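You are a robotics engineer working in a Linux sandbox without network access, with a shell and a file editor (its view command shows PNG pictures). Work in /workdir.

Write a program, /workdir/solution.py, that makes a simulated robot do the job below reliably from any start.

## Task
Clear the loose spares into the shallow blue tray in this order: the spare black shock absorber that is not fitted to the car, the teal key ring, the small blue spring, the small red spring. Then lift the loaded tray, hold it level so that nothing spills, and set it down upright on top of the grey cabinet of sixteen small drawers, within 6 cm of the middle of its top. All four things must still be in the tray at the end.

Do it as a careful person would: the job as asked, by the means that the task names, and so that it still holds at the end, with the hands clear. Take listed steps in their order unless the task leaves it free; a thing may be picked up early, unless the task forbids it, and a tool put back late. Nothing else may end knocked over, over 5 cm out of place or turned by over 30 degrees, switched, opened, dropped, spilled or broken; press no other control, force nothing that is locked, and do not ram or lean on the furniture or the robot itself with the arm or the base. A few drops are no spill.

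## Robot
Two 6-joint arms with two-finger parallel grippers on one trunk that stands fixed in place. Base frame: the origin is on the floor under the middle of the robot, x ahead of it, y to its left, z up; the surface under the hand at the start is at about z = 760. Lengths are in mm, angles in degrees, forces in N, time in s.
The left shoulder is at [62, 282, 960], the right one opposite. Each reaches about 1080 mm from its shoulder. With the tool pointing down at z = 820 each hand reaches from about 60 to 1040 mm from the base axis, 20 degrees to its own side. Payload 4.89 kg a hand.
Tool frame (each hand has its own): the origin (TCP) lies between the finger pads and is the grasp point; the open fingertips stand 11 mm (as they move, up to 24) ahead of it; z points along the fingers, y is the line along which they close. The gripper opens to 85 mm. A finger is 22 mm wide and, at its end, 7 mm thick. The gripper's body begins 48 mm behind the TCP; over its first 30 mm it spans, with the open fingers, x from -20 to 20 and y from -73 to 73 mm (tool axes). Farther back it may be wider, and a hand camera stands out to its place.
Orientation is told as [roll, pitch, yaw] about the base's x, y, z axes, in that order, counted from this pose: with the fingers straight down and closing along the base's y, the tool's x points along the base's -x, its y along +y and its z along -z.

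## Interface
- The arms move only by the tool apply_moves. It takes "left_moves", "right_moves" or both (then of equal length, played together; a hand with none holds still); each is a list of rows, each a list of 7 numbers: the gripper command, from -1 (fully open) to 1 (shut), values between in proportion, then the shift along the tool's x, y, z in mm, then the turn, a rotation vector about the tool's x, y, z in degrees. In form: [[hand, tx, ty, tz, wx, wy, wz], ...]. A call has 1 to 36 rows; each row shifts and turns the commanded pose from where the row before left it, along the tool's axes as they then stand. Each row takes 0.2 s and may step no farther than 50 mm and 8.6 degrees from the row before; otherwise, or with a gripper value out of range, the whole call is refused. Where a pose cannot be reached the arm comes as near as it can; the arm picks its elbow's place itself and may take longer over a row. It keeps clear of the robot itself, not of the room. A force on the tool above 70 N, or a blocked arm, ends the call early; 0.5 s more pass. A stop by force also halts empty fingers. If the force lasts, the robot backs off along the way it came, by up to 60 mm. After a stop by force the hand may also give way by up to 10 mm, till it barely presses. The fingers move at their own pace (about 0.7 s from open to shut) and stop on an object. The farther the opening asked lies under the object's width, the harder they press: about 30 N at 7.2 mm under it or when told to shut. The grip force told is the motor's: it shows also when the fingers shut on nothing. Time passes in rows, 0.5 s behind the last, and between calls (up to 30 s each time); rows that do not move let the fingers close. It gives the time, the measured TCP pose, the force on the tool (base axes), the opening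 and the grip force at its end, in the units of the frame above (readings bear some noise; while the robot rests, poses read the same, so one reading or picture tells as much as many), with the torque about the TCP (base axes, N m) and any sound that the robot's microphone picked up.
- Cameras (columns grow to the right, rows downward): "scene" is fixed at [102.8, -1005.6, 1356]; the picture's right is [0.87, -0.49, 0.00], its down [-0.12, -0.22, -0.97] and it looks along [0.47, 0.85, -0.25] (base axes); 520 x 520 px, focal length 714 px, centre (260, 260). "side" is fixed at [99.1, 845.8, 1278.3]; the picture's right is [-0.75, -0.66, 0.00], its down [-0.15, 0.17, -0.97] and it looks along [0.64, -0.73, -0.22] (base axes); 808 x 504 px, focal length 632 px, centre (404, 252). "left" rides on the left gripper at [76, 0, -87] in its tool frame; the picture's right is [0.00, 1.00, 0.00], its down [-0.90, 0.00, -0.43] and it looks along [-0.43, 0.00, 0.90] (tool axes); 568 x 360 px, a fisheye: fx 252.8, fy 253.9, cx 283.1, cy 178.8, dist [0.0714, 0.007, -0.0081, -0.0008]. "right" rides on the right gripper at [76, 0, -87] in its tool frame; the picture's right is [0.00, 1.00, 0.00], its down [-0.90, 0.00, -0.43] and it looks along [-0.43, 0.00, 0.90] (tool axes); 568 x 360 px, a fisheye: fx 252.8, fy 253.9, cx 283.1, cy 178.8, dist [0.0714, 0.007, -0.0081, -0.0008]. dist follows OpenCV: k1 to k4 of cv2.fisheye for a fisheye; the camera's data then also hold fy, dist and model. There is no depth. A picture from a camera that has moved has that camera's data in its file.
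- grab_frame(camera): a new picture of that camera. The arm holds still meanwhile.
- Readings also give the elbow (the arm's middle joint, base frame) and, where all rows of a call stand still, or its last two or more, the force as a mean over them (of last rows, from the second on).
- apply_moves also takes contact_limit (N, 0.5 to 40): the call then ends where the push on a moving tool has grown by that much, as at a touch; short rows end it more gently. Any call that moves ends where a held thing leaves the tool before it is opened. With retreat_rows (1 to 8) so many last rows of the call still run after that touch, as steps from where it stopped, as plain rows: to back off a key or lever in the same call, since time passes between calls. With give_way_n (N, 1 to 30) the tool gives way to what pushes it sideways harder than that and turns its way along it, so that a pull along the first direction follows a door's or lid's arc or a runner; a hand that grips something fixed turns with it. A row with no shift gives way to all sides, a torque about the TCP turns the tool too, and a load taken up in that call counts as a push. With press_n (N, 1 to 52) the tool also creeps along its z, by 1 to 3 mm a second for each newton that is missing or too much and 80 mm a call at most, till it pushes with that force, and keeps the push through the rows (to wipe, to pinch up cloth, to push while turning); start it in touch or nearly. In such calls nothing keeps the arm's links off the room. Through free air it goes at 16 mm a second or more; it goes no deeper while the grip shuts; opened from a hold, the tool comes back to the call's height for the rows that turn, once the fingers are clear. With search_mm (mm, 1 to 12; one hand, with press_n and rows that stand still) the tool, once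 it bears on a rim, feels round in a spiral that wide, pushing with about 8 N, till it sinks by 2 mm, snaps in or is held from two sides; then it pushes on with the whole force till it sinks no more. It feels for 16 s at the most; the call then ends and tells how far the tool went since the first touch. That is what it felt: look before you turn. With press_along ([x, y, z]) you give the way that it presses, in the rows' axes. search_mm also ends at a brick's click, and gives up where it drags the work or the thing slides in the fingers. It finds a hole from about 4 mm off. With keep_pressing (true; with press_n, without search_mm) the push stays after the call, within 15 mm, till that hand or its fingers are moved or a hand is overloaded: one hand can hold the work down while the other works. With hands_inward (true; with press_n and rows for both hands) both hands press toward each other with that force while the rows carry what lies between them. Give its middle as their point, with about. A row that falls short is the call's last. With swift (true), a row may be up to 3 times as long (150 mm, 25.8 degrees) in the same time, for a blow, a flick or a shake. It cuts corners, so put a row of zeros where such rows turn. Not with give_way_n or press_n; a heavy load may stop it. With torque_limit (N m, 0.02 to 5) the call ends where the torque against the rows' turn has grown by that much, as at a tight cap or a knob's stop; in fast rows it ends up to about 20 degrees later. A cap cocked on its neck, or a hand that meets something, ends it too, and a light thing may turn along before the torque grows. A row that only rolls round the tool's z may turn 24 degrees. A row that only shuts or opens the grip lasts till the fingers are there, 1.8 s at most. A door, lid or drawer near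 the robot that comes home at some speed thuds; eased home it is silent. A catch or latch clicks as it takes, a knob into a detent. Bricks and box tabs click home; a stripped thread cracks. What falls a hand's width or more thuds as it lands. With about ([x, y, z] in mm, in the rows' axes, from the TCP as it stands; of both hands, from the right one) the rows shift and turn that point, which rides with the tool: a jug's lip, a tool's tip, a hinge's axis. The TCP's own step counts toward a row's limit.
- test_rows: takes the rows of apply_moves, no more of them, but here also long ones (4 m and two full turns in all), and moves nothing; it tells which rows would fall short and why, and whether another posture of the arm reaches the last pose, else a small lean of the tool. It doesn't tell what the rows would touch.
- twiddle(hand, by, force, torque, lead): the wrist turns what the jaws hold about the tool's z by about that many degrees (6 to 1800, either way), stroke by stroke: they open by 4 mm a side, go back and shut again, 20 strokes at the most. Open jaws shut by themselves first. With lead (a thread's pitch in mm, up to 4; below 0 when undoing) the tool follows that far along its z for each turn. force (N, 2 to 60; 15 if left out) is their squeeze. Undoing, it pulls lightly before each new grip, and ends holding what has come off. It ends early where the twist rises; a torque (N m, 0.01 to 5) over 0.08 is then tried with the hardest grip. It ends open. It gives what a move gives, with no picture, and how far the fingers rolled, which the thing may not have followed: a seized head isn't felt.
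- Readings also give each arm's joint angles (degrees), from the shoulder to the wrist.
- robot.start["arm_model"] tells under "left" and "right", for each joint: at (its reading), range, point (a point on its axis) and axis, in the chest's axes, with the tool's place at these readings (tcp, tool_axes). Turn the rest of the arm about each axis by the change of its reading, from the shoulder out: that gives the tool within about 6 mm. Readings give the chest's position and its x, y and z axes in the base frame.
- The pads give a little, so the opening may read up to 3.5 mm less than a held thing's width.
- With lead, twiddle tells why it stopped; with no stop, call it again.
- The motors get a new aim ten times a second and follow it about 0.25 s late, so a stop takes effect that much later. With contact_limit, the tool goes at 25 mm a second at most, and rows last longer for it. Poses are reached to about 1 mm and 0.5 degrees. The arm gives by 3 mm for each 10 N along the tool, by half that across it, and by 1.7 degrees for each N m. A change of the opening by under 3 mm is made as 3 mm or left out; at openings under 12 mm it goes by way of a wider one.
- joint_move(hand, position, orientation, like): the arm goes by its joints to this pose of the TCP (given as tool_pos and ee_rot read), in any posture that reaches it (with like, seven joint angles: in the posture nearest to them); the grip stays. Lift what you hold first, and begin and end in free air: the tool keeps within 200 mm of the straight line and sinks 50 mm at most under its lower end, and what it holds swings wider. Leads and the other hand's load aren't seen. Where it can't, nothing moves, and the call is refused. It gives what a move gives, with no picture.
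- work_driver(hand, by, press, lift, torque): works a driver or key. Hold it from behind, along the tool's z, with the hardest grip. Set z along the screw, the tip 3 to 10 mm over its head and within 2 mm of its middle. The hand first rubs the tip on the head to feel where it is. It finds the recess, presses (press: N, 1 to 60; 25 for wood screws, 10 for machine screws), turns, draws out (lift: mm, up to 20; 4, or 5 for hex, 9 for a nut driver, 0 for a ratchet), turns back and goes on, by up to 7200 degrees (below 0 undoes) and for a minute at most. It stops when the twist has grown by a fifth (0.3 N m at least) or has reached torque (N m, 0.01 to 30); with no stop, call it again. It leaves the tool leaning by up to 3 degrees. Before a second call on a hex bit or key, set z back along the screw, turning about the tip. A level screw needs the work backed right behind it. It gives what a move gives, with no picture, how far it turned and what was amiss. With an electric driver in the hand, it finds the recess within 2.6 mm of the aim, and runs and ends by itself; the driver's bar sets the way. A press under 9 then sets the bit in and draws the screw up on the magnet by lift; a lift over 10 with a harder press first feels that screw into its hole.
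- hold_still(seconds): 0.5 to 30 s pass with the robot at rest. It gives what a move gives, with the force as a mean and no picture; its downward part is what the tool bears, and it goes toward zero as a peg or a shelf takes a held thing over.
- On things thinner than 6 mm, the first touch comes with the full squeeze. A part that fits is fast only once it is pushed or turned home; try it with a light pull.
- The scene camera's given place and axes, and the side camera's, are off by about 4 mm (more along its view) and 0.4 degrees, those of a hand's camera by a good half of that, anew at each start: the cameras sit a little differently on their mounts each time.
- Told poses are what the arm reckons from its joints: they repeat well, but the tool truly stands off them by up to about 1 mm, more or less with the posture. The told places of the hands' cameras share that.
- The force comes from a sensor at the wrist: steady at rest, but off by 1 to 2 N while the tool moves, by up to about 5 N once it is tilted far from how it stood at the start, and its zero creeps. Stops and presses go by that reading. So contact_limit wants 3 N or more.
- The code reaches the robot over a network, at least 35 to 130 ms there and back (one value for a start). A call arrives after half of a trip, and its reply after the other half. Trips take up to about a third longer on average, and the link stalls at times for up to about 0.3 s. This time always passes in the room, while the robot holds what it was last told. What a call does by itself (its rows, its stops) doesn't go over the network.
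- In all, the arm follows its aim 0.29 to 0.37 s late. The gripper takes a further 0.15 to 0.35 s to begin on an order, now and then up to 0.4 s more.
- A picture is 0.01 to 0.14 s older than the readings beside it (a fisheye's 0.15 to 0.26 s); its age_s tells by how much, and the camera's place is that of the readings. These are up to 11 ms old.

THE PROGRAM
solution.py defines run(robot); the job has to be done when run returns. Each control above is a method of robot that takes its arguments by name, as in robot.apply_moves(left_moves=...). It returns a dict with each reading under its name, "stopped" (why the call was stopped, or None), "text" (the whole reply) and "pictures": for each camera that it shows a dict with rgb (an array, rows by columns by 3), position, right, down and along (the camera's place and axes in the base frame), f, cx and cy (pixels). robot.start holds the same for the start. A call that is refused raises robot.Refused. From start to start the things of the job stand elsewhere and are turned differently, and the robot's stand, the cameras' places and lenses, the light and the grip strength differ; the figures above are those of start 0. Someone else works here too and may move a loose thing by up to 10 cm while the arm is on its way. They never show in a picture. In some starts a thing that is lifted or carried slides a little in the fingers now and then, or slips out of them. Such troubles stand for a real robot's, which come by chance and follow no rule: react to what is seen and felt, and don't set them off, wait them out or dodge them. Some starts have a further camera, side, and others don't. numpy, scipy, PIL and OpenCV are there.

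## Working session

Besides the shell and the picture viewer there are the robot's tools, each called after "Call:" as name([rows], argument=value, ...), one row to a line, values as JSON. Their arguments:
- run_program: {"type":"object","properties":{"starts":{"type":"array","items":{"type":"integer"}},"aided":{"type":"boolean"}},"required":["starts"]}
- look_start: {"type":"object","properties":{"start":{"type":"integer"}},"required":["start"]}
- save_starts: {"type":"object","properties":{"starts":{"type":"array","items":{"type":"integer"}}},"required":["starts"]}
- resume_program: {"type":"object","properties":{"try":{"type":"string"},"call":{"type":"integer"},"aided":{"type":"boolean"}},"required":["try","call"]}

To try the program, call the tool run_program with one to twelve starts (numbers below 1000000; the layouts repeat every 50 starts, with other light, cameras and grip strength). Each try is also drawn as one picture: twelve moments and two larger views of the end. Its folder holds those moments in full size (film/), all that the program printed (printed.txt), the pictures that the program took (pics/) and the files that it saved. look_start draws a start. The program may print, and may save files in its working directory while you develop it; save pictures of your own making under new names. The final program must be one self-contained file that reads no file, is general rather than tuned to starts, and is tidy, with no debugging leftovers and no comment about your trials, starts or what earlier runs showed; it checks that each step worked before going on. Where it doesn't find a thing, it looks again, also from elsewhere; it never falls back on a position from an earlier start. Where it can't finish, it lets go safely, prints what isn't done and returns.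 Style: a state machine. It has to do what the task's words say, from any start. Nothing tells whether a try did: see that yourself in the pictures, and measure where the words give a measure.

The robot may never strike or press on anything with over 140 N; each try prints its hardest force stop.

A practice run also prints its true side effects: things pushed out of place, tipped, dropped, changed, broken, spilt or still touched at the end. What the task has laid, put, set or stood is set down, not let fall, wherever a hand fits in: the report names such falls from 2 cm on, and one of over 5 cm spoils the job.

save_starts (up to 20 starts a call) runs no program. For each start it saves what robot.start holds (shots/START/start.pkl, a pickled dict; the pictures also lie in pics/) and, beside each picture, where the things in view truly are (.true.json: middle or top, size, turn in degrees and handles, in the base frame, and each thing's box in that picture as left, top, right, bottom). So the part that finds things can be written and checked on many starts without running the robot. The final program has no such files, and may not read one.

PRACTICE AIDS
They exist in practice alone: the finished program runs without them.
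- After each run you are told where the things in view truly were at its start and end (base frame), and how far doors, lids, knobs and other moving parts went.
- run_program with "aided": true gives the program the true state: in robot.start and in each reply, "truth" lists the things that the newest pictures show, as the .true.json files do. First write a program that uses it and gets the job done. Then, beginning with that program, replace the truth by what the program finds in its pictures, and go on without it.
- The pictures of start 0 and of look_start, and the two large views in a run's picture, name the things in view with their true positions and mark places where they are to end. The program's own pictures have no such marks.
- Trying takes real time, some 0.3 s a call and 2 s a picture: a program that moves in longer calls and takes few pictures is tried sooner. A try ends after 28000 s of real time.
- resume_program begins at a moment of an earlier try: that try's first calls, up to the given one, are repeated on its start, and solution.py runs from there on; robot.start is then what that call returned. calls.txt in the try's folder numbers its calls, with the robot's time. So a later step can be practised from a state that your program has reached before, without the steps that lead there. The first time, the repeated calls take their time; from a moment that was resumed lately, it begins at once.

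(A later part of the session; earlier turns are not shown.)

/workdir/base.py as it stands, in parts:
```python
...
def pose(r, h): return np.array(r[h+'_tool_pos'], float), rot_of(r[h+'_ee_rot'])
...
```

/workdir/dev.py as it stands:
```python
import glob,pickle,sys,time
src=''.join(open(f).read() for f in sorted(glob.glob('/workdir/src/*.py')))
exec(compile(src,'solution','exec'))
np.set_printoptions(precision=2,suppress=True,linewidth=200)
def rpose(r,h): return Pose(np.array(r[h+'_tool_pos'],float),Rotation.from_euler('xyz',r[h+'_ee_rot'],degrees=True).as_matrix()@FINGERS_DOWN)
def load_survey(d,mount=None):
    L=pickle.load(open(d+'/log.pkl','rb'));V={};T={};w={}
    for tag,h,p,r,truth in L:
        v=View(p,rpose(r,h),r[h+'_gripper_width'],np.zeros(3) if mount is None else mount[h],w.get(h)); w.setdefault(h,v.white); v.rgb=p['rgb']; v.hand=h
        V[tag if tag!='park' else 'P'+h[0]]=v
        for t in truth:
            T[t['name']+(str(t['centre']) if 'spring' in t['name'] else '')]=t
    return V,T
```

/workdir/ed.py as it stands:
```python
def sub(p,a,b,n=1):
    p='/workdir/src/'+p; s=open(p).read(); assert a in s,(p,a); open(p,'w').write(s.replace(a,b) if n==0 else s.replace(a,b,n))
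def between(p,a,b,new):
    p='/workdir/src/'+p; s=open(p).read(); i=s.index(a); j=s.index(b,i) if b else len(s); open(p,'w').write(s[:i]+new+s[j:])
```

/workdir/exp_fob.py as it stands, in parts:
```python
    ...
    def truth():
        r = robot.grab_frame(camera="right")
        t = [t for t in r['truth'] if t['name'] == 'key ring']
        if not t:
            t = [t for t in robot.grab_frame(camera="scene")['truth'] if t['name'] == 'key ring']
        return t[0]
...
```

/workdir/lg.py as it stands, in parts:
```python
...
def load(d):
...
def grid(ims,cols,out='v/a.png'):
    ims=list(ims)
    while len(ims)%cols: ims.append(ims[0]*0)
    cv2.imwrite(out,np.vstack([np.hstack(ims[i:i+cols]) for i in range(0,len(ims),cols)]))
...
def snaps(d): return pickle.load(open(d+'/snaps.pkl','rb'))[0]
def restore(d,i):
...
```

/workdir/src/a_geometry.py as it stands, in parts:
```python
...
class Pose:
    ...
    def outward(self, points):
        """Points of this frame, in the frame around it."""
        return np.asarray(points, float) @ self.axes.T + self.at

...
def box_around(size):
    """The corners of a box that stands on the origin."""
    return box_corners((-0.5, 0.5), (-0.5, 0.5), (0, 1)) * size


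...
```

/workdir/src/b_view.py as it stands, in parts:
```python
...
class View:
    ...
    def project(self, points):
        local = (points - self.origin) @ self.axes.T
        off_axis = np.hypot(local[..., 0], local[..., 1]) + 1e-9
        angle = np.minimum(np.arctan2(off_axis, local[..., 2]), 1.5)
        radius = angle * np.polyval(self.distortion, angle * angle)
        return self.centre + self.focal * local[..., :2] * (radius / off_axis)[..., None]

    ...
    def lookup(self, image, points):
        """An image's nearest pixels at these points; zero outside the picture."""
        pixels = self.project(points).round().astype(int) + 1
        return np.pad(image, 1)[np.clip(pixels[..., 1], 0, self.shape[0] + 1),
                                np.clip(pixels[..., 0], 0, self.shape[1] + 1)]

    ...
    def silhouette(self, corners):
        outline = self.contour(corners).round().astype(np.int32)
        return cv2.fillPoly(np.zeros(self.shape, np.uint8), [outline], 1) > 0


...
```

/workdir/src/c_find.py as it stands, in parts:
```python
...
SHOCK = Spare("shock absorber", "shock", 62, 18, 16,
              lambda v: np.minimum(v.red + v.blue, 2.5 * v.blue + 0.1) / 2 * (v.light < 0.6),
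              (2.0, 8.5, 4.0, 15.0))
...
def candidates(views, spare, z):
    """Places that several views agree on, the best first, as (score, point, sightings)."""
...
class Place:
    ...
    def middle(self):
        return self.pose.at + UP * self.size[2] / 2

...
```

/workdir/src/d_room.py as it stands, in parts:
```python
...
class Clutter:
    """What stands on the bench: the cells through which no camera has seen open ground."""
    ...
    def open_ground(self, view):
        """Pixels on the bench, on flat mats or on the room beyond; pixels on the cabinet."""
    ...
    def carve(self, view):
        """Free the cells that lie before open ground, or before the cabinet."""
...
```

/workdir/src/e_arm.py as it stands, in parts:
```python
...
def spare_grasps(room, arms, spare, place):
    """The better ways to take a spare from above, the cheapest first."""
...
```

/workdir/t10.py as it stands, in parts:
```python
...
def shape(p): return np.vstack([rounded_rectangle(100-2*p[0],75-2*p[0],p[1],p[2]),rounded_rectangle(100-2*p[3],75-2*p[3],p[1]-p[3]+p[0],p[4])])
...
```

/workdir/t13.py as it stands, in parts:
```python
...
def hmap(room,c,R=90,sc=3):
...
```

Call:
run_program(starts=[0,7,8,9,12,14,15,16], aided=true)

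```text
start 0: the program ran to its end; ended at 419 s after 189 calls; force stops 0; side effects: none; picture: runs/014_start0/film.png
truly, at the start (base frame, mm): shock absorber middle [884.0, -228.0, 781.0], turned -90.0 degrees; parts tray middle [586.0, 48.0, 770.0], turned -111.0 degrees; key ring middle [908.0, 76.0, 777.0], turned 180.0 degrees; shock spring middle [800.0, 190.0, 772.0], turned -4.0 degrees; shock spring middle [691.0, 40.0, 772.0], turned -150.0 degrees; small parts cabinet top top [985.0, 315.0, 1060.0], turned -90.0 degrees
truly, at the end (base frame, mm): shock absorber middle [991.0, 290.0, 1072.0], turned 89.0 degrees; parts tray middle [977.0, 311.0, 1070.0], turned -40.0 degrees; key ring middle [966.0, 324.0, 1067.0], turned -88.0 degrees; shock spring middle [1015.0, 305.0, 1076.0], turned 53.0 degrees; shock spring middle [943.0, 323.0, 1076.0], turned -41.0 degrees; small parts cabinet top top [985.0, 315.0, 1060.0], turned -90.0 degrees; wire spool middle [400.0, -300.0, 775.0], turned -90.0 degrees
truly, parts that move: upper wheel nuts drawer slides from 0 (shut) to 125 (open) mm: 0 at the start, 0 to 0 on the way, 0 at the end; upper washers drawer slides from 0 (shut) to 125 (open) mm: 0 at the start, 0 to 0 on the way, 0 at the end; drive pins drawer slides from 0 (shut) to 125 (open) mm: 0 at the start, 0 to 0 on the way, 0 at the end; lower wheel nuts drawer slides from 0 (shut) to 125 (open) mm: 0 at the start, 0 to 0 on the way, 0 at the end; upper screws drawer slides from 0 (shut) to 125 (open) mm: 0 at the start, 0 to 0 on the way, 0 at the end; lower washers drawer slides from 0 (shut) to 125 (open) mm: 0 at the start, 0 to 0 on the way, 0 at the end; shocks drawer slides from 0 (shut) to 125 (open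) mm: 0 at the start, 0 to 0 on the way, 0 at the end; upper spur gears drawer slides from 0 (shut) to 125 (open) mm: 0 at the start, 0 to 0 on the way, 0 at the end
Setback: the key ring is not in the hand.
Setback: the key ring is not in the hand.
Setback: the tray has moved.
Done: the loaded tray stands 8 mm from the middle of the cabinet's top.

start 7: the program ran to its end; ended at 377 s after 193 calls; force stops 0; side effects: none; picture: runs/014_start7/film.png
truly, at the start (base frame, mm): shock absorber middle [884.0, -278.0, 781.0], turned -90.0 degrees; parts tray middle [689.0, 36.0, 770.0], turned 3.0 degrees; key ring middle [936.0, -15.0, 777.0], turned 176.0 degrees; shock spring middle [716.0, -212.0, 772.0], turned -114.0 degrees; shock spring middle [562.0, -27.0, 772.0], turned -97.0 degrees; small parts cabinet top top [985.0, 265.0, 1060.0], turned -90.0 degrees
truly, at the end (base frame, mm): shock absorber middle [953.0, 264.0, 1072.0], turned 59.0 degrees; parts tray middle [977.0, 264.0, 1070.0], turned -10.0 degrees; key ring middle [994.0, 260.0, 1067.0], turned -154.0 degrees; shock spring middle [1009.0, 245.0, 1076.0], turned -121.0 degrees; shock spring middle [947.0, 288.0, 1076.0], turned -149.0 degrees; small parts cabinet top top [985.0, 265.0, 1060.0], turned -90.0 degrees; wire spool middle [400.0, -350.0, 775.0], turned -90.0 degrees
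truly, parts that move: upper wheel nuts drawer slides from 0 (shut) to 125 (open) mm: 0 at the start, 0 to 0 on the way, 0 at the end; drive pins drawer slides from 0 (shut) to 125 (open) mm: 0 at the start, 0 to 0 on the way, 0 at the end; upper washers drawer slides from 0 (shut) to 125 (open) mm: 0 at the start, 0 to 0 on the way, 0 at the end; upper screws drawer slides from 0 (shut) to 125 (open) mm: 0 at the start, 0 to 0 on the way, 0 at the end; lower wheel nuts drawer slides from 0 (shut) to 125 (open) mm: 0 at the start, 0 to 0 on the way, 0 at the end; shocks drawer slides from 0 (shut) to 125 (open) mm: 0 at the start, 0 to 0 on the way, 0 at the end; lower washers drawer slides from 0 (shut) to 125 (open) mm: 0 at the start, 0 to 0 on the way, 0 at the end; lower screws drawer slides from 0 (shut) to 125 (open) mm: 0 at the start, 0 to 0 on the way, 0 at the end
Setback: the key ring is not in the hand.
Setback: the red spring does not show under the hand.
Done: the loaded tray stands 8 mm from the middle of the cabinet's top.

start 8: the program ran to its end; ended at 479 s after 219 calls; force stops 0; side effects: none; picture: runs/014_start8/film.png
truly, at the start (base frame, mm): shock absorber middle [834.0, -328.0, 781.0], turned -90.0 degrees; parts tray middle [520.0, -45.0, 770.0], turned -157.0 degrees; key ring middle [817.0, -34.0, 777.0], turned -132.0 degrees; shock spring middle [682.0, -89.0, 772.0], turned 153.0 degrees; shock spring middle [623.0, -304.0, 772.0], turned -35.0 degrees; small parts cabinet top top [935.0, 215.0, 1060.0], turned -90.0 degrees
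truly, at the end (base frame, mm): shock absorber middle [895.0, 220.0, 1071.0], turned 43.0 degrees; parts tray middle [917.0, 215.0, 1070.0], turned 170.0 degrees; key ring middle [933.0, 208.0, 1067.0], turned -147.0 degrees; shock spring middle [946.0, 196.0, 1076.0], turned -7.0 degrees; shock spring middle [887.0, 242.0, 1076.0], turned -36.0 degrees; small parts cabinet top top [935.0, 215.0, 1060.0], turned -90.0 degrees; wire spool middle [350.0, -400.0, 775.0], turned -90.0 degrees
truly, parts that move: drive pins drawer slides from 0 (shut) to 125 (open) mm: 0 at the start, 0 to 0 on the way, 0 at the end; upper wheel nuts drawer slides from 0 (shut) to 125 (open) mm: 0 at the start, 0 to 0 on the way, 0 at the end; upper screws drawer slides from 0 (shut) to 125 (open) mm: 0 at the start, 0 to 0 on the way, 0 at the end; upper washers drawer slides from 0 (shut) to 125 (open) mm: 0 at the start, 0 to 0 on the way, 0 at the end; shocks drawer slides from 0 (shut) to 125 (open) mm: 0 at the start, 0 to 0 on the way, 0 at the end; lower wheel nuts drawer slides from 0 (shut) to 125 (open) mm: 0 at the start, 0 to 0 on the way, 0 at the end; lower screws drawer slides from 0 (shut) to 125 (open) mm: 0 at the start, 0 to 0 on the way, 0 at the end; lower washers drawer slides from 0 (shut) to 125 (open) mm: 0 at the start, 0 to 0 on the way, 0 at the end
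Setback: something is in the way of the shock absorber.
Setback: something is in the way of the shock absorber.
Setback: something is in the way of the shock absorber.
Done: the loaded tray stands 19 mm from the middle of the cabinet's top.

start 9: the program ran to its end; ended at 336 s after 172 calls; force stops 0; side effects: none; picture: runs/014_start9/film.png
truly, at the start (base frame, mm): shock absorber middle [834.0, -278.0, 781.0], turned -90.0 degrees; parts tray middle [523.0, 23.0, 770.0], turned 4.0 degrees; key ring middle [855.0, 0.0, 777.0], turned 94.0 degrees; shock spring middle [434.0, -131.0, 772.0], turned 42.0 degrees; shock spring middle [672.0, -77.0, 772.0], turned 169.0 degrees; small parts cabinet top top [935.0, 265.0, 1060.0], turned -90.0 degrees
truly, at the end (base frame, mm): shock absorber middle [910.0, 281.0, 1072.0], turned -173.0 degrees; parts tray middle [929.0, 265.0, 1070.0], turned 130.0 degrees; key ring middle [940.0, 251.0, 1067.0], turned -179.0 degrees; shock spring middle [946.0, 234.0, 1076.0], turned -158.0 degrees; shock spring middle [910.0, 300.0, 1076.0], turned -29.0 degrees; small parts cabinet top top [935.0, 265.0, 1060.0], turned -90.0 degrees; wire spool middle [350.0, -350.0, 775.0], turned -90.0 degrees
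truly, parts that move: upper wheel nuts drawer slides from 0 (shut) to 125 (open) mm: 0 at the start, 0 to 0 on the way, 0 at the end; drive pins drawer slides from 0 (shut) to 125 (open) mm: 0 at the start, 0 to 0 on the way, 0 at the end; upper washers drawer slides from 0 (shut) to 125 (open) mm: 0 at the start, 0 to 0 on the way, 0 at the end; upper screws drawer slides from 0 (shut) to 125 (open) mm: 0 at the start, 0 to 0 on the way, 0 at the end; lower wheel nuts drawer slides from 0 (shut) to 125 (open) mm: 0 at the start, 0 to 0 on the way, 0 at the end; shocks drawer slides from 0 (shut) to 125 (open) mm: 0 at the start, 0 to 0 on the way, 0 at the end; lower washers drawer slides from 0 (shut) to 125 (open) mm: 0 at the start, 0 to 0 on the way, 0 at the end; lower screws drawer slides from 0 (shut) to 125 (open) mm: 0 at the start, 0 to 0 on the way, 0 at the end
Setback: the key ring is not in the hand.
Setback: the key ring met something above the tray's floor.
Done: the loaded tray stands 7 mm from the middle of the cabinet's top.

start 12: the program ran to its end; ended at 300 s after 156 calls; force stops 0; side effects: none; picture: runs/014_start12/film.png
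truly, at the start (base frame, mm): shock absorber middle [834.0, -278.0, 781.0], turned -90.0 degrees; parts tray middle [602.0, 31.0, 770.0], turned -2.0 degrees; key ring middle [790.0, -24.0, 777.0], turned -138.0 degrees; shock spring middle [583.0, -132.0, 772.0], turned 112.0 degrees; shock spring middle [620.0, -178.0, 772.0], turned 162.0 degrees; small parts cabinet top top [935.0, 265.0, 1060.0], turned -90.0 degrees
truly, at the end (base frame, mm): shock absorber middle [946.0, 264.0, 1072.0], turned -131.0 degrees; parts tray middle [927.0, 265.0, 1070.0], turned -10.0 degrees; key ring middle [902.0, 267.0, 1067.0], turned 89.0 degrees; shock spring middle [928.0, 276.0, 1076.0], turned 50.0 degrees; shock spring middle [958.0, 240.0, 1076.0], turned -148.0 degrees; small parts cabinet top top [935.0, 265.0, 1060.0], turned -90.0 degrees; wire spool middle [350.0, -350.0, 775.0], turned -90.0 degrees
truly, parts that move: upper wheel nuts drawer slides from 0 (shut) to 125 (open) mm: 0 at the start, 0 to 0 on the way, 0 at the end; drive pins drawer slides from 0 (shut) to 125 (open) mm: 0 at the start, 0 to 0 on the way, 0 at the end; upper washers drawer slides from 0 (shut) to 125 (open) mm: 0 at the start, 0 to 0 on the way, 0 at the end; upper screws drawer slides from 0 (shut) to 125 (open) mm: 0 at the start, 0 to 0 on the way, 0 at the end; lower wheel nuts drawer slides from 0 (shut) to 125 (open) mm: 0 at the start, 0 to 0 on the way, 0 at the end; shocks drawer slides from 0 (shut) to 125 (open) mm: 0 at the start, 0 to 0 on the way, 0 at the end; lower washers drawer slides from 0 (shut) to 125 (open) mm: 0 at the start, 0 to 0 on the way, 0 at the end; lower screws drawer slides from 0 (shut) to 125 (open) mm: 0 at the start, 0 to 0 on the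 way, 0 at the end
Done: the loaded tray stands 8 mm from the middle of the cabinet's top.

start 14: the program ran to its end; ended at 324 s after 153 calls; force stops 0; side effects: none; picture: runs/014_start14/film.png
truly, at the start (base frame, mm): shock absorber middle [884.0, -228.0, 781.0], turned -90.0 degrees; parts tray middle [504.0, 59.0, 770.0], turned -151.0 degrees; key ring middle [943.0, 23.0, 777.0], turned 92.0 degrees; shock spring middle [748.0, -148.0, 772.0], turned 10.0 degrees; shock spring middle [622.0, 46.0, 772.0], turned -117.0 degrees; small parts cabinet top top [985.0, 315.0, 1060.0], turned -90.0 degrees
truly, at the end (base frame, mm): shock absorber middle [1003.0, 310.0, 1072.0], turned -132.0 degrees; parts tray middle [984.0, 313.0, 1070.0], turned 170.0 degrees; key ring middle [967.0, 317.0, 1067.0], turned 42.0 degrees; shock spring middle [950.0, 325.0, 1076.0], turned -15.0 degrees; shock spring middle [1014.0, 288.0, 1076.0], turned -151.0 degrees; small parts cabinet top top [985.0, 315.0, 1060.0], turned -90.0 degrees; wire spool middle [400.0, -300.0, 775.0], turned -90.0 degrees
truly, parts that move: upper wheel nuts drawer slides from 0 (shut) to 125 (open) mm: 0 at the start, 0 to 0 on the way, 0 at the end; upper washers drawer slides from 0 (shut) to 125 (open) mm: 0 at the start, 0 to 0 on the way, 0 at the end; drive pins drawer slides from 0 (shut) to 125 (open) mm: 0 at the start, 0 to 0 on the way, 0 at the end; lower wheel nuts drawer slides from 0 (shut) to 125 (open) mm: 0 at the start, 0 to 0 on the way, 0 at the end; upper screws drawer slides from 0 (shut) to 125 (open) mm: 0 at the start, 0 to 0 on the way, 0 at the end; lower washers drawer slides from 0 (shut) to 125 (open) mm: 0 at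 the start, 0 to 0 on the way, 0 at the end; shocks drawer slides from 0 (shut) to 125 (open) mm: 0 at the start, 0 to 0 on the way, 0 at the end; lower screws drawer slides from 0 (shut) to 125 (open) mm: 0 at the start, 0 to 0 on the way, 0 at the end
Setback: the key ring is not in the hand.
Done: the loaded tray stands 1 mm from the middle of the cabinet's top.

start 15: the program ran to its end; ended at 858 s after 432 calls; force stops 0; side effects: none; picture: runs/014_start15/film.png
truly, at the start (base frame, mm): shock absorber middle [884.0, -328.0, 781.0], turned -90.0 degrees; parts tray middle [613.0, -36.0, 770.0], turned -94.0 degrees; key ring middle [912.0, -121.0, 777.0], turned -123.0 degrees; shock spring middle [737.0, -202.0, 772.0], turned -95.0 degrees; shock spring middle [534.0, -125.0, 772.0], turned -111.0 degrees; small parts cabinet top top [985.0, 215.0, 1060.0], turned -90.0 degrees
truly, at the end (base frame, mm): shock absorber middle [993.0, 207.0, 1072.0], turned -82.0 degrees; parts tray middle [977.0, 216.0, 1070.0], turned 139.0 degrees; key ring middle [959.0, 229.0, 1067.0], turned 59.0 degrees; shock spring middle [970.0, 204.0, 1076.0], turned 83.0 degrees; shock spring middle [1015.0, 207.0, 1076.0], turned 144.0 degrees; small parts cabinet top top [985.0, 215.0, 1060.0], turned -90.0 degrees; wire spool middle [400.0, -400.0, 775.0], turned -90.0 degrees
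truly, parts that move: drive pins drawer slides from 0 (shut) to 125 (open) mm: 0 at the start, 0 to 0 on the way, 0 at the end; upper wheel nuts drawer slides from 0 (shut) to 125 (open) mm: 0 at the start, 0 to 0 on the way, 0 at the end; upper screws drawer slides from 0 (shut) to 125 (open) mm: 0 at the start, 0 to 0 on the way, 0 at the end; upper washers drawer slides from 0 (shut) to 125 (open) mm: 0 at the start, 0 to 0 on the way, 0 at the end; shocks drawer slides from 0 (shut) to 125 (open) mm: 0 at the start, 0 to 0 on the way, 0 at the end; lower wheel nuts drawer slides from 0 (shut) to 125 (open) mm: 0 at the start, 0 to 0 on the way, 0 at the end; lower screws drawer slides from 0 (shut) to 125 (open) mm: 0 at the start, 0 to 0 on the way, 0 at the end; upper pinions drawer slides from 0 (shut) to 125 (open) mm: 0 at the start, 0 to 0 on the way, 0 at the end
Setback: the shock absorber is not where it was.
Setback: the shock absorber is not where it was.
Setback: the shock absorber does not show under the hand.
Setback: the shock absorber is not where it was.
Setback: the shock absorber is not where it was.
Setback: the shock absorber does not show under the hand.
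Setback: something is in the way of the shock absorber.
Setback: the shock absorber does not show under the hand.
Setback: something is in the way of the shock absorber.
Setback: something is in the way of the shock absorber.
Setback: something is in the way of the shock absorber.
Setback: the shock absorber is not where it was.
Setback: the shock absorber does not show under the hand.
Done: the loaded tray stands 8 mm from the middle of the cabinet's top.

start 16: the program ran to its end; ended at 292 s after 140 calls; force stops 0; side effects: none; picture: runs/014_start16/film.png
truly, at the start (base frame, mm): shock absorber middle [884.0, -328.0, 781.0], turned -90.0 degrees; parts tray middle [694.0, -42.0, 770.0], turned 180.0 degrees; key ring middle [847.0, -237.0, 777.0], turned -101.0 degrees; shock spring middle [824.0, 52.0, 772.0], turned 18.0 degrees; shock spring middle [604.0, -384.0, 772.0], turned -73.0 degrees; small parts cabinet top top [985.0, 215.0, 1060.0], turned -90.0 degrees
truly, at the end (base frame, mm): shock absorber middle [954.0, 210.0, 1072.0], turned 46.0 degrees; parts tray middle [976.0, 215.0, 1070.0], turned 170.0 degrees; key ring middle [1001.0, 214.0, 1067.0], turned -130.0 degrees; shock spring middle [944.0, 234.0, 1076.0], turned -33.0 degrees; shock spring middle [990.0, 232.0, 1076.0], turned -24.0 degrees; small parts cabinet top top [985.0, 215.0, 1060.0], turned -90.0 degrees; wire spool middle [400.0, -400.0, 775.0], turned -90.0 degrees
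truly, parts that move: drive pins drawer slides from 0 (shut) to 125 (open) mm: 0 at the start, 0 to 0 on the way, 0 at the end; upper wheel nuts drawer slides from 0 (shut) to 125 (open) mm: 0 at the start, 0 to 0 on the way, 0 at the end; upper screws drawer slides from 0 (shut) to 125 (open) mm: 0 at the start, 0 to 0 on the way, 0 at the end; upper washers drawer slides from 0 (shut) to 125 (open) mm: 0 at the start, 0 to 0 on the way, 0 at the end; shocks drawer slides from 0 (shut) to 125 (open) mm: 0 at the start, 0 to 0 on the way, 0 at the end; lower wheel nuts drawer slides from 0 (shut) to 125 (open) mm: 0 at the start, 0 to 0 on the way, 0 at the end; lower screws drawer slides from 0 (shut) to 125 (open) mm: 0 at the start, 0 to 0 on the way, 0 at the end; upper pinions drawer slides from 0 (shut) to 125 (open) mm: 0 at the start, 0 to 0 on the way, 0 at the end
Done: the loaded tray stands 9 mm from the middle of the cabinet's top.
```

```bash
cd /workdir; python su.py 14 | sed -E 's/ the (shock absorber|key ring)//g; s/something is in the way of/BLOCKED/g; s/does not show under the hand/NOSHOW/g; s/is not where it was/GONE/g; s/lose_load is not in the hand/LOST/g'; grep -E "noted shock|^== (scan|pick shock|locate shock)|!!|lower goal|look" runs/014_start15/log.txt | sed -n '1,/== put/p' | grep -v "look [0-9]* [lr] $" | cut -c1-150 | head -70
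```

```text
014_start0  | SCAN | shock c12.1 M a-8 | shock c2.2 r-4 a-8 > HELD[1, 5, 6] t24 HELD[-5, 0, 6] t24 r-4 a0 HELD[-5, -1, 6] t23 | key c6.6 M s70 p30 a-6 !! LOST | key c5.6 M p24 a-1 !! LOST | key c5.1 s10 p36 r-4 a0 > HELD[1, -4, 2] t37 p36 r-4 a-0 | blue a0 > a-1 | red a-0 > a-2 | TAKE p28 a0 !! confirm_tray the tray has moved | TAKE p-28 a-1 > p-28 a0 | FINISH
014_start12  | SCAN | shock c54.6 M r-4 a-4 | shock c3.0 r-4 a-4 > r-4 a1 | key a1 > a-3 | blue a-1 > a-3 | red a1 > a-3 | TAKE p22 a-1 > HELD[0, 0, -7] t3 SLID > p19 a0 | FINISH
014_start14  | SCAN | shock p-6 a-4 > p-6 a1 | key c6.4 M s-70 p24 a-6 !! LOST | key c1.9 p24 a0 > HELD[3, 6, -2] t24 p24 a-3 | blue a-0 > a-0 | red a-0 > a-1 | TAKE p28 a1 > p28 a1 | FINISH
014_start15  | SCAN !! locate GONE | SCAN !! locate GONE | SCAN | shock c79.0 M !! pick NOSHOW !! locate GONE | SCAN !! locate GONE | SCAN | shock c113.8 !! pick NOSHOW | shock c91.0 M p6 r8 a51 !! pick BLOCKED | shock c82.2 !! pick NOSHOW | shock c76.8 M p12 r-4 a34 !! pick BLOCKED | shock c68.0 M p18 r8 a48 !! pick BLOCKED | shock c68.5 M p18 r8 a40 !! pick BLOCKED !! locate GONE | SCAN | shock c18.0 M p12 r4 a-1 | shock !! pick NOSHOW | shock a-2 > a0 | key p6 a0 > p6 a-0 | blue a1 > a-1 | red a-0 > a-1 | TAKE c1.7 p-28 a-0 > HELD[0, 0, -6] t6 SLID > p-33 r-1 a-1 | FINISH
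014_start16  | SCAN | shock c19.6 p18 r-4 a-3 > HELD[-1, 4, 0] t18 p18 r-4 a1 | key p6 r4 a1 > HELD[0, -7, 0] t8 p6 r4 a-2 | blue p6 a0 > p6 a-3 | red p12 a-0 > HELD[-2, 0, 0] t12 p12 a-1 | TAKE p28 a0 > p28 a0 | FINISH
014_start7  | SCAN | shock c67.4 M r-8 a-0 | shock c5.9 p6 r-4 a-9 > HELD[-5, 5, 7] t30 HELD[-2, -7, 6] t25 p6 r-4 a-0 HELD[-3, -7, 6] t25 | key c4.2 M s35 p24 a0 | key c1.6 s10 p24 a-1 STOP(the held thing left the tool; the comman) !! LOST | key s10 p18 a-1 > HELD[-4, -5, 2] t18 p18 a0 | blue a0 > a-2 | red !! pick the red spring NOSHOW | red a-0 > a-1 | TAKE p28 a-0 > p28 a0 | FINISH
014_start8  | SCAN | shock c71.1 M p-6 r4 a-5 | shock c42.6 p-12 r8 a4 !! pick BLOCKED | shock c31.7 p-12 r8 a5 !! pick BLOCKED | shock c33.0 p6 r-8 a5 !! pick BLOCKED | shock c35.1 p6 r-8 a-0 | shock c8.3 M p24 r-4 a-3 | shock p6 a-3 > HELD[0, 2, 2] t60 HELD[0, -3, 1] t60 p6 a0 HELD[0, -2, 1] t60 | key c2.0 p30 a-1 > HELD[-3, -5, 3] t30 p30 a-0 | blue a0 > a-2 | red a0 > a-1 | TAKE p22 a-0 > HELD[1, 0, -8] t8 SLID > HELD[0, 0, 1] t8 HELD[0, 0, -5] t3 HELD[0, 0, -5] t3 p15 r1 a5 | FINISH
014_start9  | SCAN | shock c43.9 M r-4 a-4 | shock p-6 a-5 > HELD[1, -5, 2] t18 HELD[3, 4, 1] t19 p-6 a1 HELD[3, 4, 1] t19 | key p12 a2 STOP(the held thing left the tool; the comman) !! LOST | key s-10 p12 a-1 > HELD[-4, 11, -2] t12 HELD[2, 11, 1] t0 p12 a8 HELD[1, 12, 3] t11 !! put met something above the tray's floor > HELD[3, 12, 1] t2 HELD[0, 11, 3] t10 p12 a0 HELD[0, 10, 0] t2 | blue a-0 > a0 | red a0 > a-0 | TAKE p-22 a-1 > p-22 a6 | FINISH
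== scan_bench shock absorber cpu 1
  noted shock absorber [686.6 -501.5 804.9] yaw 40.7 tilt 0.0 [62.0 18.0 16.0] |true-est [197.4 173.5 -31.9] yaw -90 tilt 0
== locate shock absorber cpu 7
  noted shock absorber [684.8 -473.7 789.8] yaw -86.8 tilt 0.0 [62.0 18.0 16.0] |true-est [199.2 145.7 -16.8] yaw -90 tilt 0
== locate shock absorber cpu 10
  noted shock absorber [673.0 -491.2 839.1] yaw -14.1 tilt 0.0 [62.0 18.0 16.0] |true-est [211.0 163.2 -66.1] yaw -90 tilt 0
== locate shock absorber cpu 12
  noted shock absorber [674.3 -496.3 846.5] yaw 6.0 tilt 0.0 [62.0 18.0 16.0] |true-est [209.7 168.3 -73.5] yaw -90 tilt 0
== locate shock absorber cpu 15
  noted shock absorber [649.0 -458.0 896.1] yaw -81.0 tilt 0.0 [62.0 18.0 16.0] |true-est [235.0 130.0 -123.1] yaw -90 tilt 0
== locate shock absorber cpu 17
  !! locate the shock absorber is not where it was
== scan_bench shock absorber cpu 18
  noted shock absorber [672.3 -493.2 839.2] yaw -2.0 tilt 0.0 [62.0 18.0 16.0] |true-est [211.7 165.2 -66.2] yaw -90 tilt 0
== locate shock absorber cpu 23
  noted shock absorber [663.1 -488.3 876.8] yaw 1.3 tilt 0.0 [62.0 18.0 16.0] |true-est [220.9 160.3 -103.8] yaw -90 tilt 0
== locate shock absorber cpu 26
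  noted shock absorber [724.1 -513.6 919.2] yaw 48.5 tilt 0.0 [62.0 18.0 16.0] |true-est [159.9 185.6 -146.2] yaw -90 tilt 0
== locate shock absorber cpu 29
  !! locate the shock absorber is not where it was
== scan_bench shock absorber cpu 31
  noted shock absorber [680.8 -497.3 819.8] yaw 14.8 tilt 0.0 [62.0 18.0 16.0] |true-est [203.2 169.3 -46.8] yaw -90 tilt 0
== locate shock absorber cpu 35
  noted shock absorber [671.3 -492.0 848.7] yaw -13.0 tilt 0.0 [62.0 18.0 16.0] |true-est [212.7 164.0 -75.7] yaw -90 tilt 0
== pick shock absorber cpu 37
  !! pick the shock absorber does not show under the hand
== locate shock absorber cpu 40
  noted shock absorber [657.1 -484.1 897.2] yaw 6.0 tilt 0.0 [62.0 18.0 16.0] |true-est [226.9 156.1 -124.2] yaw -90 tilt 0
== locate shock absorber cpu 43
  !! locate the shock absorber is not where it was
== scan_bench shock absorber cpu 44
  noted shock absorber [678.9 -495.4 824.1] yaw -2.1 tilt 0.0 [62.0 18.0 16.0] |true-est [205.1 167.4 -51.1] yaw -90 tilt 0
== locate shock absorber cpu 50
  noted shock absorber [661.8 -485.3 869.1] yaw -0.7 tilt 0.0 [62.0 18.0 16.0] |true-est [222.2 157.3 -96.1] yaw -90 tilt 0
== locate shock absorber cpu 51
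  !! locate the shock absorber is not where it was
== scan_bench shock absorber cpu 53
  noted shock absorber [705.7 -504.9 769.2] yaw -7.3 tilt 0.0 [62.0 18.0 16.0] |true-est [178.3 176.9 3.8] yaw -90 tilt 0
== locate shock absorber cpu 58
  noted shock absorber [712.8 -446.6 793.2] yaw -88.7 tilt 0.0 [62.0 18.0 16.0] |true-est [171.2 118.6 -20.2] yaw -90 tilt 0
== locate shock absorber cpu 60
  noted shock absorber [688.4 -468.2 784.9] yaw -22.9 tilt 0.0 [62.0 18.0 16.0] |true-est [195.6 140.2 -11.9] yaw -90 tilt 0
== pick shock absorber cpu 62
  !! pick the shock absorber does not show under the hand
== locate shock absorber cpu 65
  noted shock absorber [691.4 -501.0 801.5] yaw -7.2 tilt 0.0 [62.0 18.0 16.0] |true-est [192.6 173.0 -28.5] yaw -90 tilt 0
== pick shock absorber cpu 67
  lower goal [691.4 -502.9 830.5] yaw -32 pitch 6 roll 8 above 50.7
  !! pick something is in the way of the shock absorber
== locate shock absorber cpu 71
  noted shock absorber [704.6 -488.7 805.6] yaw -11.6 tilt 0.0 [62.0 18.0 16.0] |true-est [179.4 160.7 -32.6] yaw -90 tilt 0
== pick shock absorber cpu 72
  !! pick the shock absorber does not show under the hand
== locate shock absorber cpu 75
  noted shock absorber [701.9 -488.8 810.0] yaw -7.6 tilt 0.0 [62.0 18.0 16.0] |true-est [182.1 160.8 -37.0] yaw -90 tilt 0
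== pick shock absorber cpu 77
  lower goal [696.7 -491.4 838.8] yaw -33 pitch 12 roll -4 above 34.1
  !! pick something is in the way of the shock absorber
== locate shock absorber cpu 81
  noted shock absorber [708.0 -482.9 811.0] yaw -12.3 tilt 0.0 [62.0 18.0 16.0] |true-est [176.0 154.9 -38.0] yaw -90 tilt 0
== pick shock absorber cpu 82
  lower goal [714.0 -480.2 841.1] yaw -37 pitch 18 roll 8 above 47.5
  !! pick something is in the way of the shock absorber
== locate shock absorber cpu 86
  noted shock absorber [706.3 -483.7 813.0] yaw -7.6 tilt 0.0 [62.0 18.0 16.0] |true-est [177.7 155.7 -40.0] yaw -90 tilt 0
== pick shock absorber cpu 88
  lower goal [712.1 -479.9 843.1] yaw -33 pitch 18 roll 8 above 39.5
  !! pick something is in the way of the shock absorber
== locate shock absorber cpu 91
  noted shock absorber [682.9 -459.5 866.2] yaw -22.1 tilt 0.0 [62.0 18.0 16.0] |true-est [201.1 131.5 -93.2] yaw -90 tilt 0
```

```bash
cd /workdir; for d in runs/013* runs/014*; do echo ${d#runs/} $(grep -m2 "noted shock" $d/log.txt | sed -E 's/.*true-est (\[[^]]*\]).*/\1/'); done; cat > t17.py <<'E'
from lg import *
for d in sorted(glob.glob('runs/01[34]_*')):
    V=load(d); S=snaps(d); n=[s['n'] for s in S if s['filled'] is not None][0]
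    vs=[v for v in V[:n] if v.origin[2]<1200]
    t=[v.truth['shock absorber'][0]['centre'] for v in V if 'shock absorber' in v.truth][0]
    print(d[5:],len(vs),' | '.join('%s%.2f %s z%.0f'%('*' if np.linalg.norm((p-t)[:2])<25 else '',s,[round(float(x.score),2) for x in g],p[2]) for s,p,g in candidates(vs,SHOCK,775)[:3]))
E
python t17.py
```

```text
013_start0 [5.1 -0.9 -3.4] [2.4 0.2 -3.0]
013_start1 [8.9 -2.8 -8.3] [1.0 1.5 -0.6]
013_start13 [4.1 -2.1 -1.7] [2.2 0.2 -2.2]
013_start17 [7.0 -3.1 -4.9] [2.0 -0.5 -2.4]
013_start2 [5.3 -1.1 -2.4] [0.7 1.2 0.4]
013_start4 [1.1 -0.3 -0.4] [-0.5 2.4 0.1]
013_start5 [2.2 -2.7 -0.8] [2.9 -1.5 -3.0]
013_start6 [3.5 -2.2 -1.5] [0.7 -0.2 -0.1]
014_start0 [5.9 -0.6 -4.4] [3.8 -0.1 -4.6]
014_start12 [1.5 -2.5 -0.7] [1.7 -0.9 -1.7]
014_start14 [9.9 -2.0 -9.5] [0.2 0.2 -1.9]
014_start15 [197.4 173.5 -31.9] [199.2 145.7 -16.8]
014_start16 [4.8 -2.4 -4.3] [0.8 0.7 -1.6]
014_start7 [4.9 -2.4 -2.2] [-0.6 0.5 1.7]
014_start8 [2.5 -3.4 -1.1] [1.5 0.3 -1.7]
014_start9 [1.4 -2.3 -0.3] [0.9 -0.9 -0.3]
013_start0 10 *1.79 [0.91, 0.87] z781 | 0.92 [0.45, 0.47] z781 | 0.81 [0.81] z775
013_start1 10 *1.80 [0.89, 0.91] z785 | 1.52 [0.81, 0.71] z777 | 1.23 [0.57, 0.66] z784
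013_start13 10 *2.74 [0.96, 0.92, 0.86] z782 | 1.99 [0.65, 0.62, 0.72] z780 | 0.76 [0.76] z775
013_start17 10 *1.86 [0.96, 0.9] z782 | 0.82 [0.82] z775 | 0.73 [0.73] z775
013_start2 10 *1.88 [0.98, 0.9] z780 | 1.04 [0.55, 0.49] z791 | 0.83 [0.83] z775
013_start4 10 *3.63 [0.83, 0.95, 0.89, 0.95] z781 | 1.21 [0.57, 0.63] z797 | 1.09 [0.52, 0.57] z798
013_start5 10 *3.70 [0.84, 0.98, 0.95, 0.93] z782 | 1.22 [0.65, 0.58] z773 | 1.14 [0.57, 0.57] z781
013_start6 10 *3.64 [0.81, 1.0, 0.88, 0.94] z782 | 1.39 [0.45, 0.48, 0.46] z765 | 1.28 [0.61, 0.67] z776
014_start0 10 *2.66 [0.88, 0.93, 0.85] z785 | 1.21 [0.62, 0.6] z778 | 1.05 [0.49, 0.56] z787
014_start12 10 *3.61 [0.83, 0.98, 0.86, 0.94] z782 | 1.15 [0.55, 0.6] z784 | 1.08 [0.56, 0.52] z799
014_start14 10 *1.87 [0.96, 0.92] z785 | 1.06 [0.53, 0.53] z792 | 0.91 [0.46, 0.45] z778
014_start15 10 2.17 [0.68, 0.75, 0.74] z779 | *1.76 [0.91, 0.85] z774 | 1.28 [0.68, 0.6] z777
014_start16 10 *2.72 [0.95, 0.92, 0.86] z785 | 2.02 [0.65, 0.69, 0.68] z783 | 1.46 [0.75, 0.71] z779
014_start7 10 *2.75 [0.95, 0.9, 0.9] z783 | 1.42 [0.72, 0.7] z776 | 0.86 [0.41, 0.45] z772
014_start8 10 *3.63 [0.8, 1.02, 0.91, 0.91] z782 | 1.33 [0.63, 0.71] z778 | 0.71 [0.71] z775
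014_start9 10 *3.63 [0.8, 0.99, 0.88, 0.96] z781 | 1.25 [0.63, 0.62] z776 | 1.15 [0.55, 0.6] z777
```

```bash
cd /workdir; cat > t18.py <<'E'
from t13 import *
ims=[]
for d in ('runs/014_start12','runs/014_start7','runs/014_start8','runs/014_start0'):
    S=snaps(d); k=[k for k,s in enumerate(S) if s['tag']=='pick'][0]; job=restore(d,k); r=job.room; pl=r.spares[SHOCK]
    im,P=hmap(r,pl.middle,80,2)
    C=r.clutter; i,j=((pl.middle[:2]-C.LOW[:2])/5).round().astype(int)
    a=C.filled[i-16:i+17,j-2:j+3,:33].any(1).T[::-1]; b=C.filled[i-1:i+2,j-16:j+17,:33].any(0).T[::-1,::-1]
    ims+=[im]+[cv2.resize(np.dstack([~x]*3).astype(np.uint8)*255,None,fx=10,fy=10,interpolation=cv2.INTER_NEAREST) for x in (a,b)]
    L=pickle.load(open(d+'/log.pkl','rb')); ims+=[cv2.resize(np.ascontiguousarray(L[S[k]['n']-1]['picture']['rgb'][:330,119:449,::-1]),(330,330))]
    ims[-2][:,0]=ims[-3][:,0]=128; ims[-2][0]=ims[-3][0]=128
grid(ims,4)
E
python t18.py
```

```text
(no output)
```

View /workdir/v/a.png

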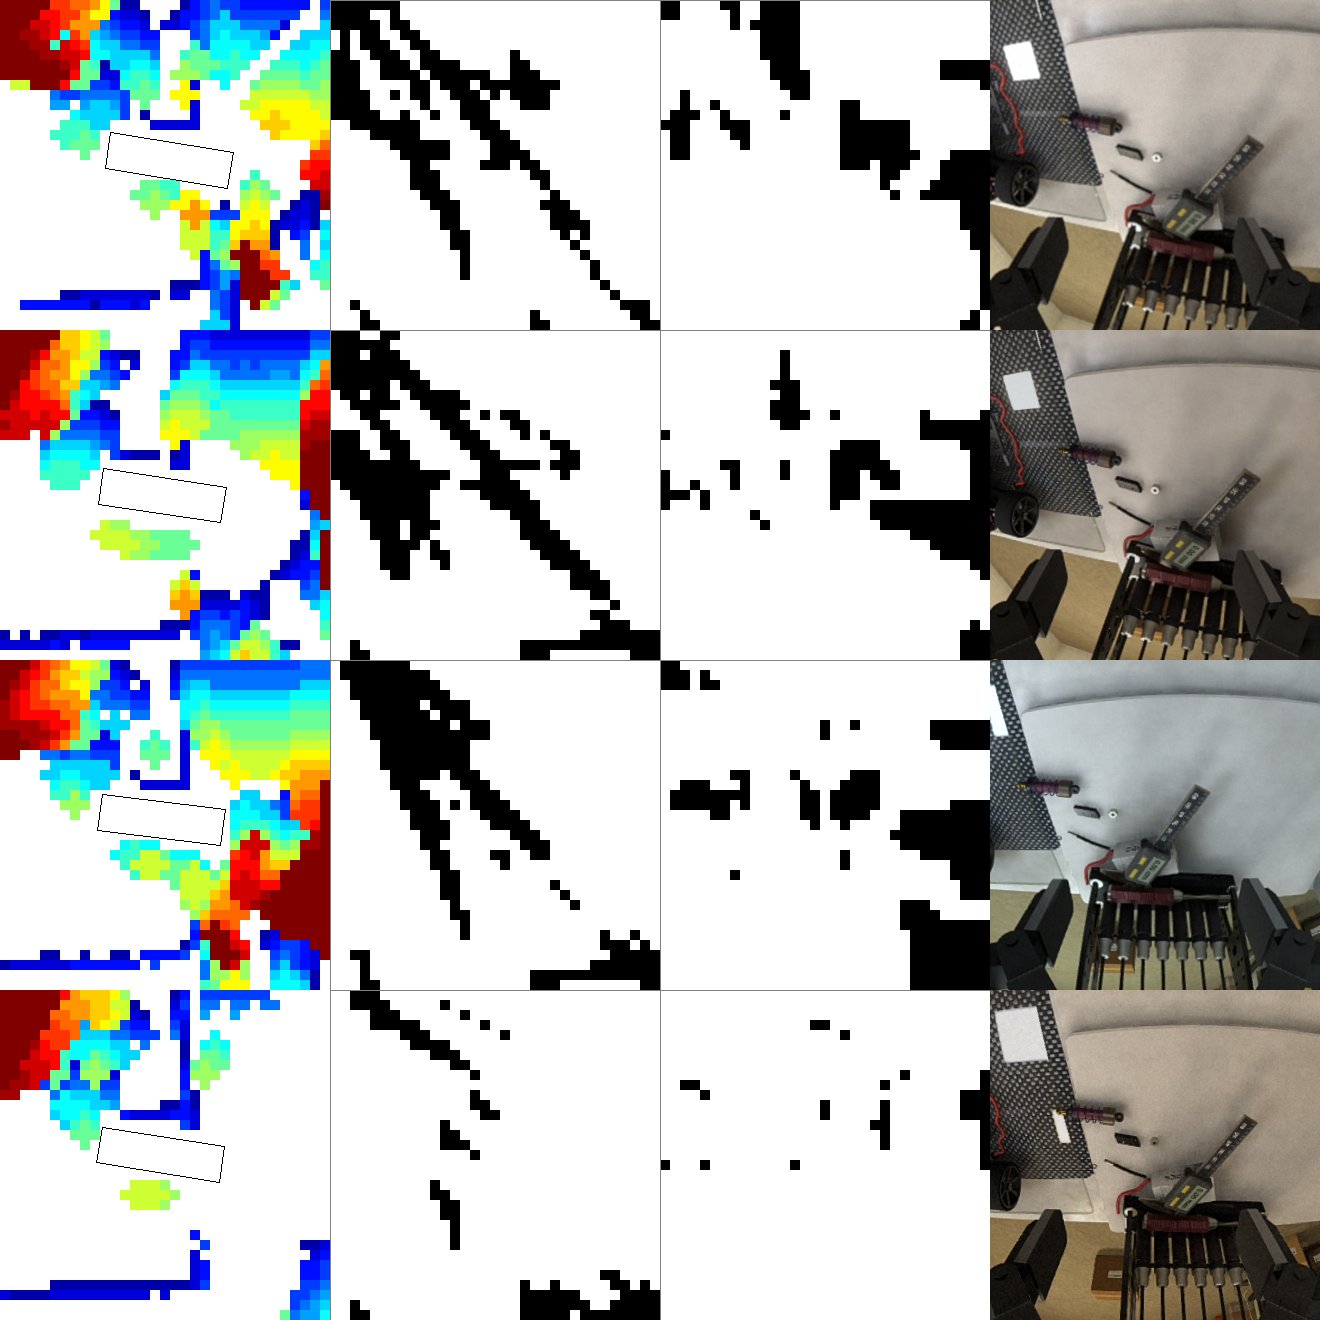

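```bash
cd /workdir; cat > t19.py <<'E'
from t13 import *
for d in sorted(glob.glob('runs/014_*')):
    if d.endswith('15'): continue
    S=snaps(d); V=load(d); k=[k for k,s in enumerate(S) if s['tag']=='pick'][0]; out=[]
    for mode in ('now','hover','sil','both'):
        job=restore(d,k); r=job.room; pl=r.spares[SHOCK]; n=S[k]['n']
        if mode in('hover','both'): r.clutter.carve(V[n])
        if mode in('sil','both'):
            for v in V[n-2:n]:
                C=r.clutter; C.filled[C.filled]=~v.lookup(v.silhouette(pl.pose.outward(box_around(pl.size+[4,4,0]))),C.grid[C.filled])
        g=spare_grasps(r,job.arms,SHOCK,pl)[0]; out.append('%s %.1f'%(mode,g.cost))
    print(d[5:],out,[(v.origin-pl.middle).round() for v in V[n-2:n+1]])
E
python t19.py
```

```text
014_start0 ['now 12.1', 'hover 7.5', 'sil 0.2', 'both 0.2'] [array([-102.,  -53.,  188.]), array([-103.,   58.,  187.]), array([-19.,  59., 152.])]
014_start12 ['now 54.6', 'hover 6.7', 'sil 11.3', 'both 1.4'] [array([-104.,    5.,  196.]), array([-96., 111., 168.]), array([ 40.,  74., 156.])]
014_start14 ['now 0.4', 'hover 0.3', 'sil 0.4', 'both 0.3'] [array([-85.,   5., 220.]), array([-80., 111., 191.]), array([-17., -62., 166.])]
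014_start16 ['now 19.6', 'hover 7.6', 'sil 3.5', 'both 0.3'] [array([-103.,  -11.,  190.]), array([-104.,  100.,  190.]), array([-10.,  85., 127.])]
014_start7 ['now 67.4', 'hover 25.7', 'sil 8.8', 'both 6.2'] [array([-109.,    7.,  200.]), array([-101.,  113.,  172.]), array([-34.,  56., 156.])]
014_start8 ['now 71.1', 'hover 6.8', 'sil 10.1', 'both 6.8'] [array([-103.,  -12.,  191.]), array([-104.,   99.,  190.]), array([-39., -42., 165.])]
014_start9 ['now 43.9', 'hover 0.2', 'sil 1.9', 'both 0.2'] [array([-113.,    6.,  189.]), array([-58., 101., 188.]), array([-33., -55., 152.])]
```

```bash
cd /workdir; cat > /tmp/e3.py <<'E'
import sys; sys.path.insert(0,'/workdir')
from ed import *
between('d_room.py','    def distance(','class Room','''    def solid(self):
        """The columns that rise from the bench, the tall ones widened.

        Filled cells that float, with nothing to bear them, are only unseen.
        """
        solid = self.filled.copy()
        for level in range(10, solid.shape[2]):
            solid[:, :, level] &= solid[:, :, level - 3:level].any(axis=2)
        solid[:, :, 6:] = ndimage.maximum_filter(solid[:, :, 6:], footprint=self.NEIGHBOURS)
        bodies, _ = ndimage.label(solid, np.ones((3, 3, 3)))
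        solid &= np.isin(bodies, bodies[:, :, :5])
        return np.logical_or.accumulate(solid[:, :, ::-1], axis=2)[:, :, ::-1]

    def distance(self, points):
        if self._distances is None:
            self._distances = ndimage.distance_transform_edt(~self.solid(), sampling=self.CELL)
        index = np.moveaxis((points - self.LOW) / self.CELL, -1, 0)
        return (ndimage.map_coordinates(self._distances, index, order=1, mode="nearest")
                + np.maximum(points[..., 2] - self.HIGH[2], 0))


''')
E
python /tmp/e3.py; python t19.py | cut -c1-80; cat > t20.py <<'E'
from t13 import *
ims=[]
for d in sorted(glob.glob('runs/014_*')):
    S=snaps(d); V=load(d); k=[k for k,s in enumerate(S) if s['tag']=='pick' and s['spare']=='key ring'][0]; r=restore(d,k).room
    c=np.array([v.truth['shock absorber'][0]['centre'] for v in V if 'shock absorber' in v.truth][0])
    im,P=hmap(r,c+[20,50,0],110,1); cv2.line(im,P(c[:2]+(-7,135)),P(c[:2]+(41,96)),(0,0,255),1); ims.append(im)
grid(ims,4)
E
python t20.py
```

```text
014_start0 ['now 0.3', 'hover 0.3', 'sil 0.1', 'both 0.1'] [array([-102.,  -53.,
014_start12 ['now 54.6', 'hover 6.7', 'sil 11.3', 'both 1.4'] [array([-104.,    
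014_start14 ['now 0.4', 'hover 0.3', 'sil 0.4', 'both 0.3'] [array([-85.,   5., 
014_start16 ['now 3.5', 'hover 0.3', 'sil 3.5', 'both 0.3'] [array([-103.,  -11.
014_start7 ['now 8.8', 'hover 6.2', 'sil 7.6', 'both 6.2'] [array([-109.,    7.,
014_start8 ['now 64.3', 'hover 2.0', 'sil 2.1', 'both 2.0'] [array([-103.,  -12.
014_start9 ['now 43.9', 'hover 0.2', 'sil 1.9', 'both 0.2'] [array([-113.,    6.
```

View /workdir/v/a.png

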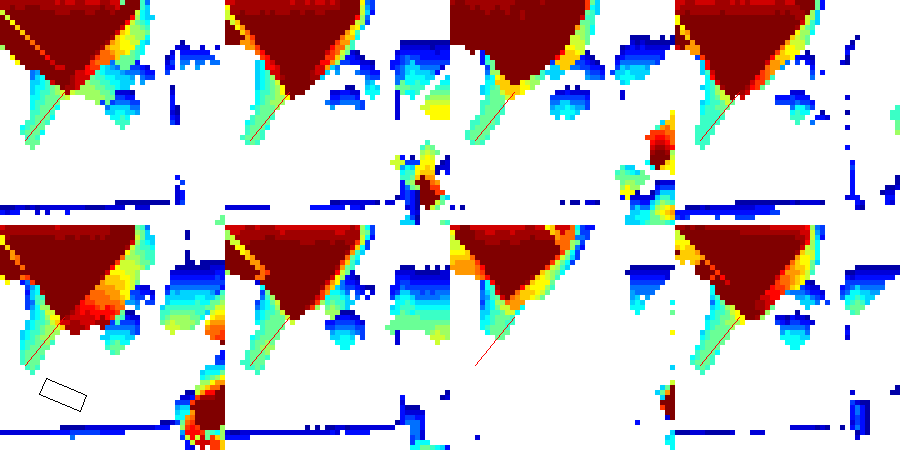

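```bash
cd /workdir; cat > t21.py <<'E'
from t13 import *
d='runs/014_start8'; S=snaps(d); V=load(d); k=[k for k,s in enumerate(S) if s['tag']=='pick' and s['spare']=='key ring'][0]; r=restore(d,k).room
c=np.array([v.truth['shock absorber'][0]['centre'] for v in V if 'shock absorber' in v.truth][0])
C=Clutter(r.cabinet); a=np.append(c[:2]+(-2,131),0); b=np.append(c[:2]+(20,113),0)
near=(np.min([np.linalg.norm((C.grid-(a+t*(b-a)))[...,:2],axis=-1) for t in np.linspace(0,1,8)],axis=0)<8)&(C.grid[...,2]>790)&(C.grid[...,2]<820)
ims=[]
for i,v in enumerate(V[:S[k]['n']]):
    if v.e['state'] not in('find_cabinet','scan_bench','locate'): continue
    n0=(C.filled&near).sum(); C.carve(v); n1=(C.filled&near).sum()
    if n1<n0: print(i,n0,n1)
    if n1<0.75*n0 and n0<70:
        g,_=C.open_ground(v); p=v.project(a+[0,0,800]).astype(int); im=np.ascontiguousarray(v.rgb[:,:,::-1]); im2=im.copy(); im2[g]=(im2[g]*[0.5,1,0.5]).astype(np.uint8)
        for q in v.project(np.array([a,b])+[0,0,803]): cv2.circle(im2,tuple(int(x) for x in q),1,(0,0,255),-1)
        for x in (im,im2): x=np.pad(x,((70,70),(70,70),(0,0))); ims.append(cv2.resize(x[p[1]:p[1]+140,p[0]:p[0]+140],None,fx=2,fy=2))
grid(ims,4)
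E
python t21.py
```

```text
0 168 139
2 139 136
3 136 112
6 112 111
10 111 106
11 106 84
14 84 56
15 56 55
20 55 54
21 54 53
29 53 28
30 28 8
32 8 6
40 6 2
```

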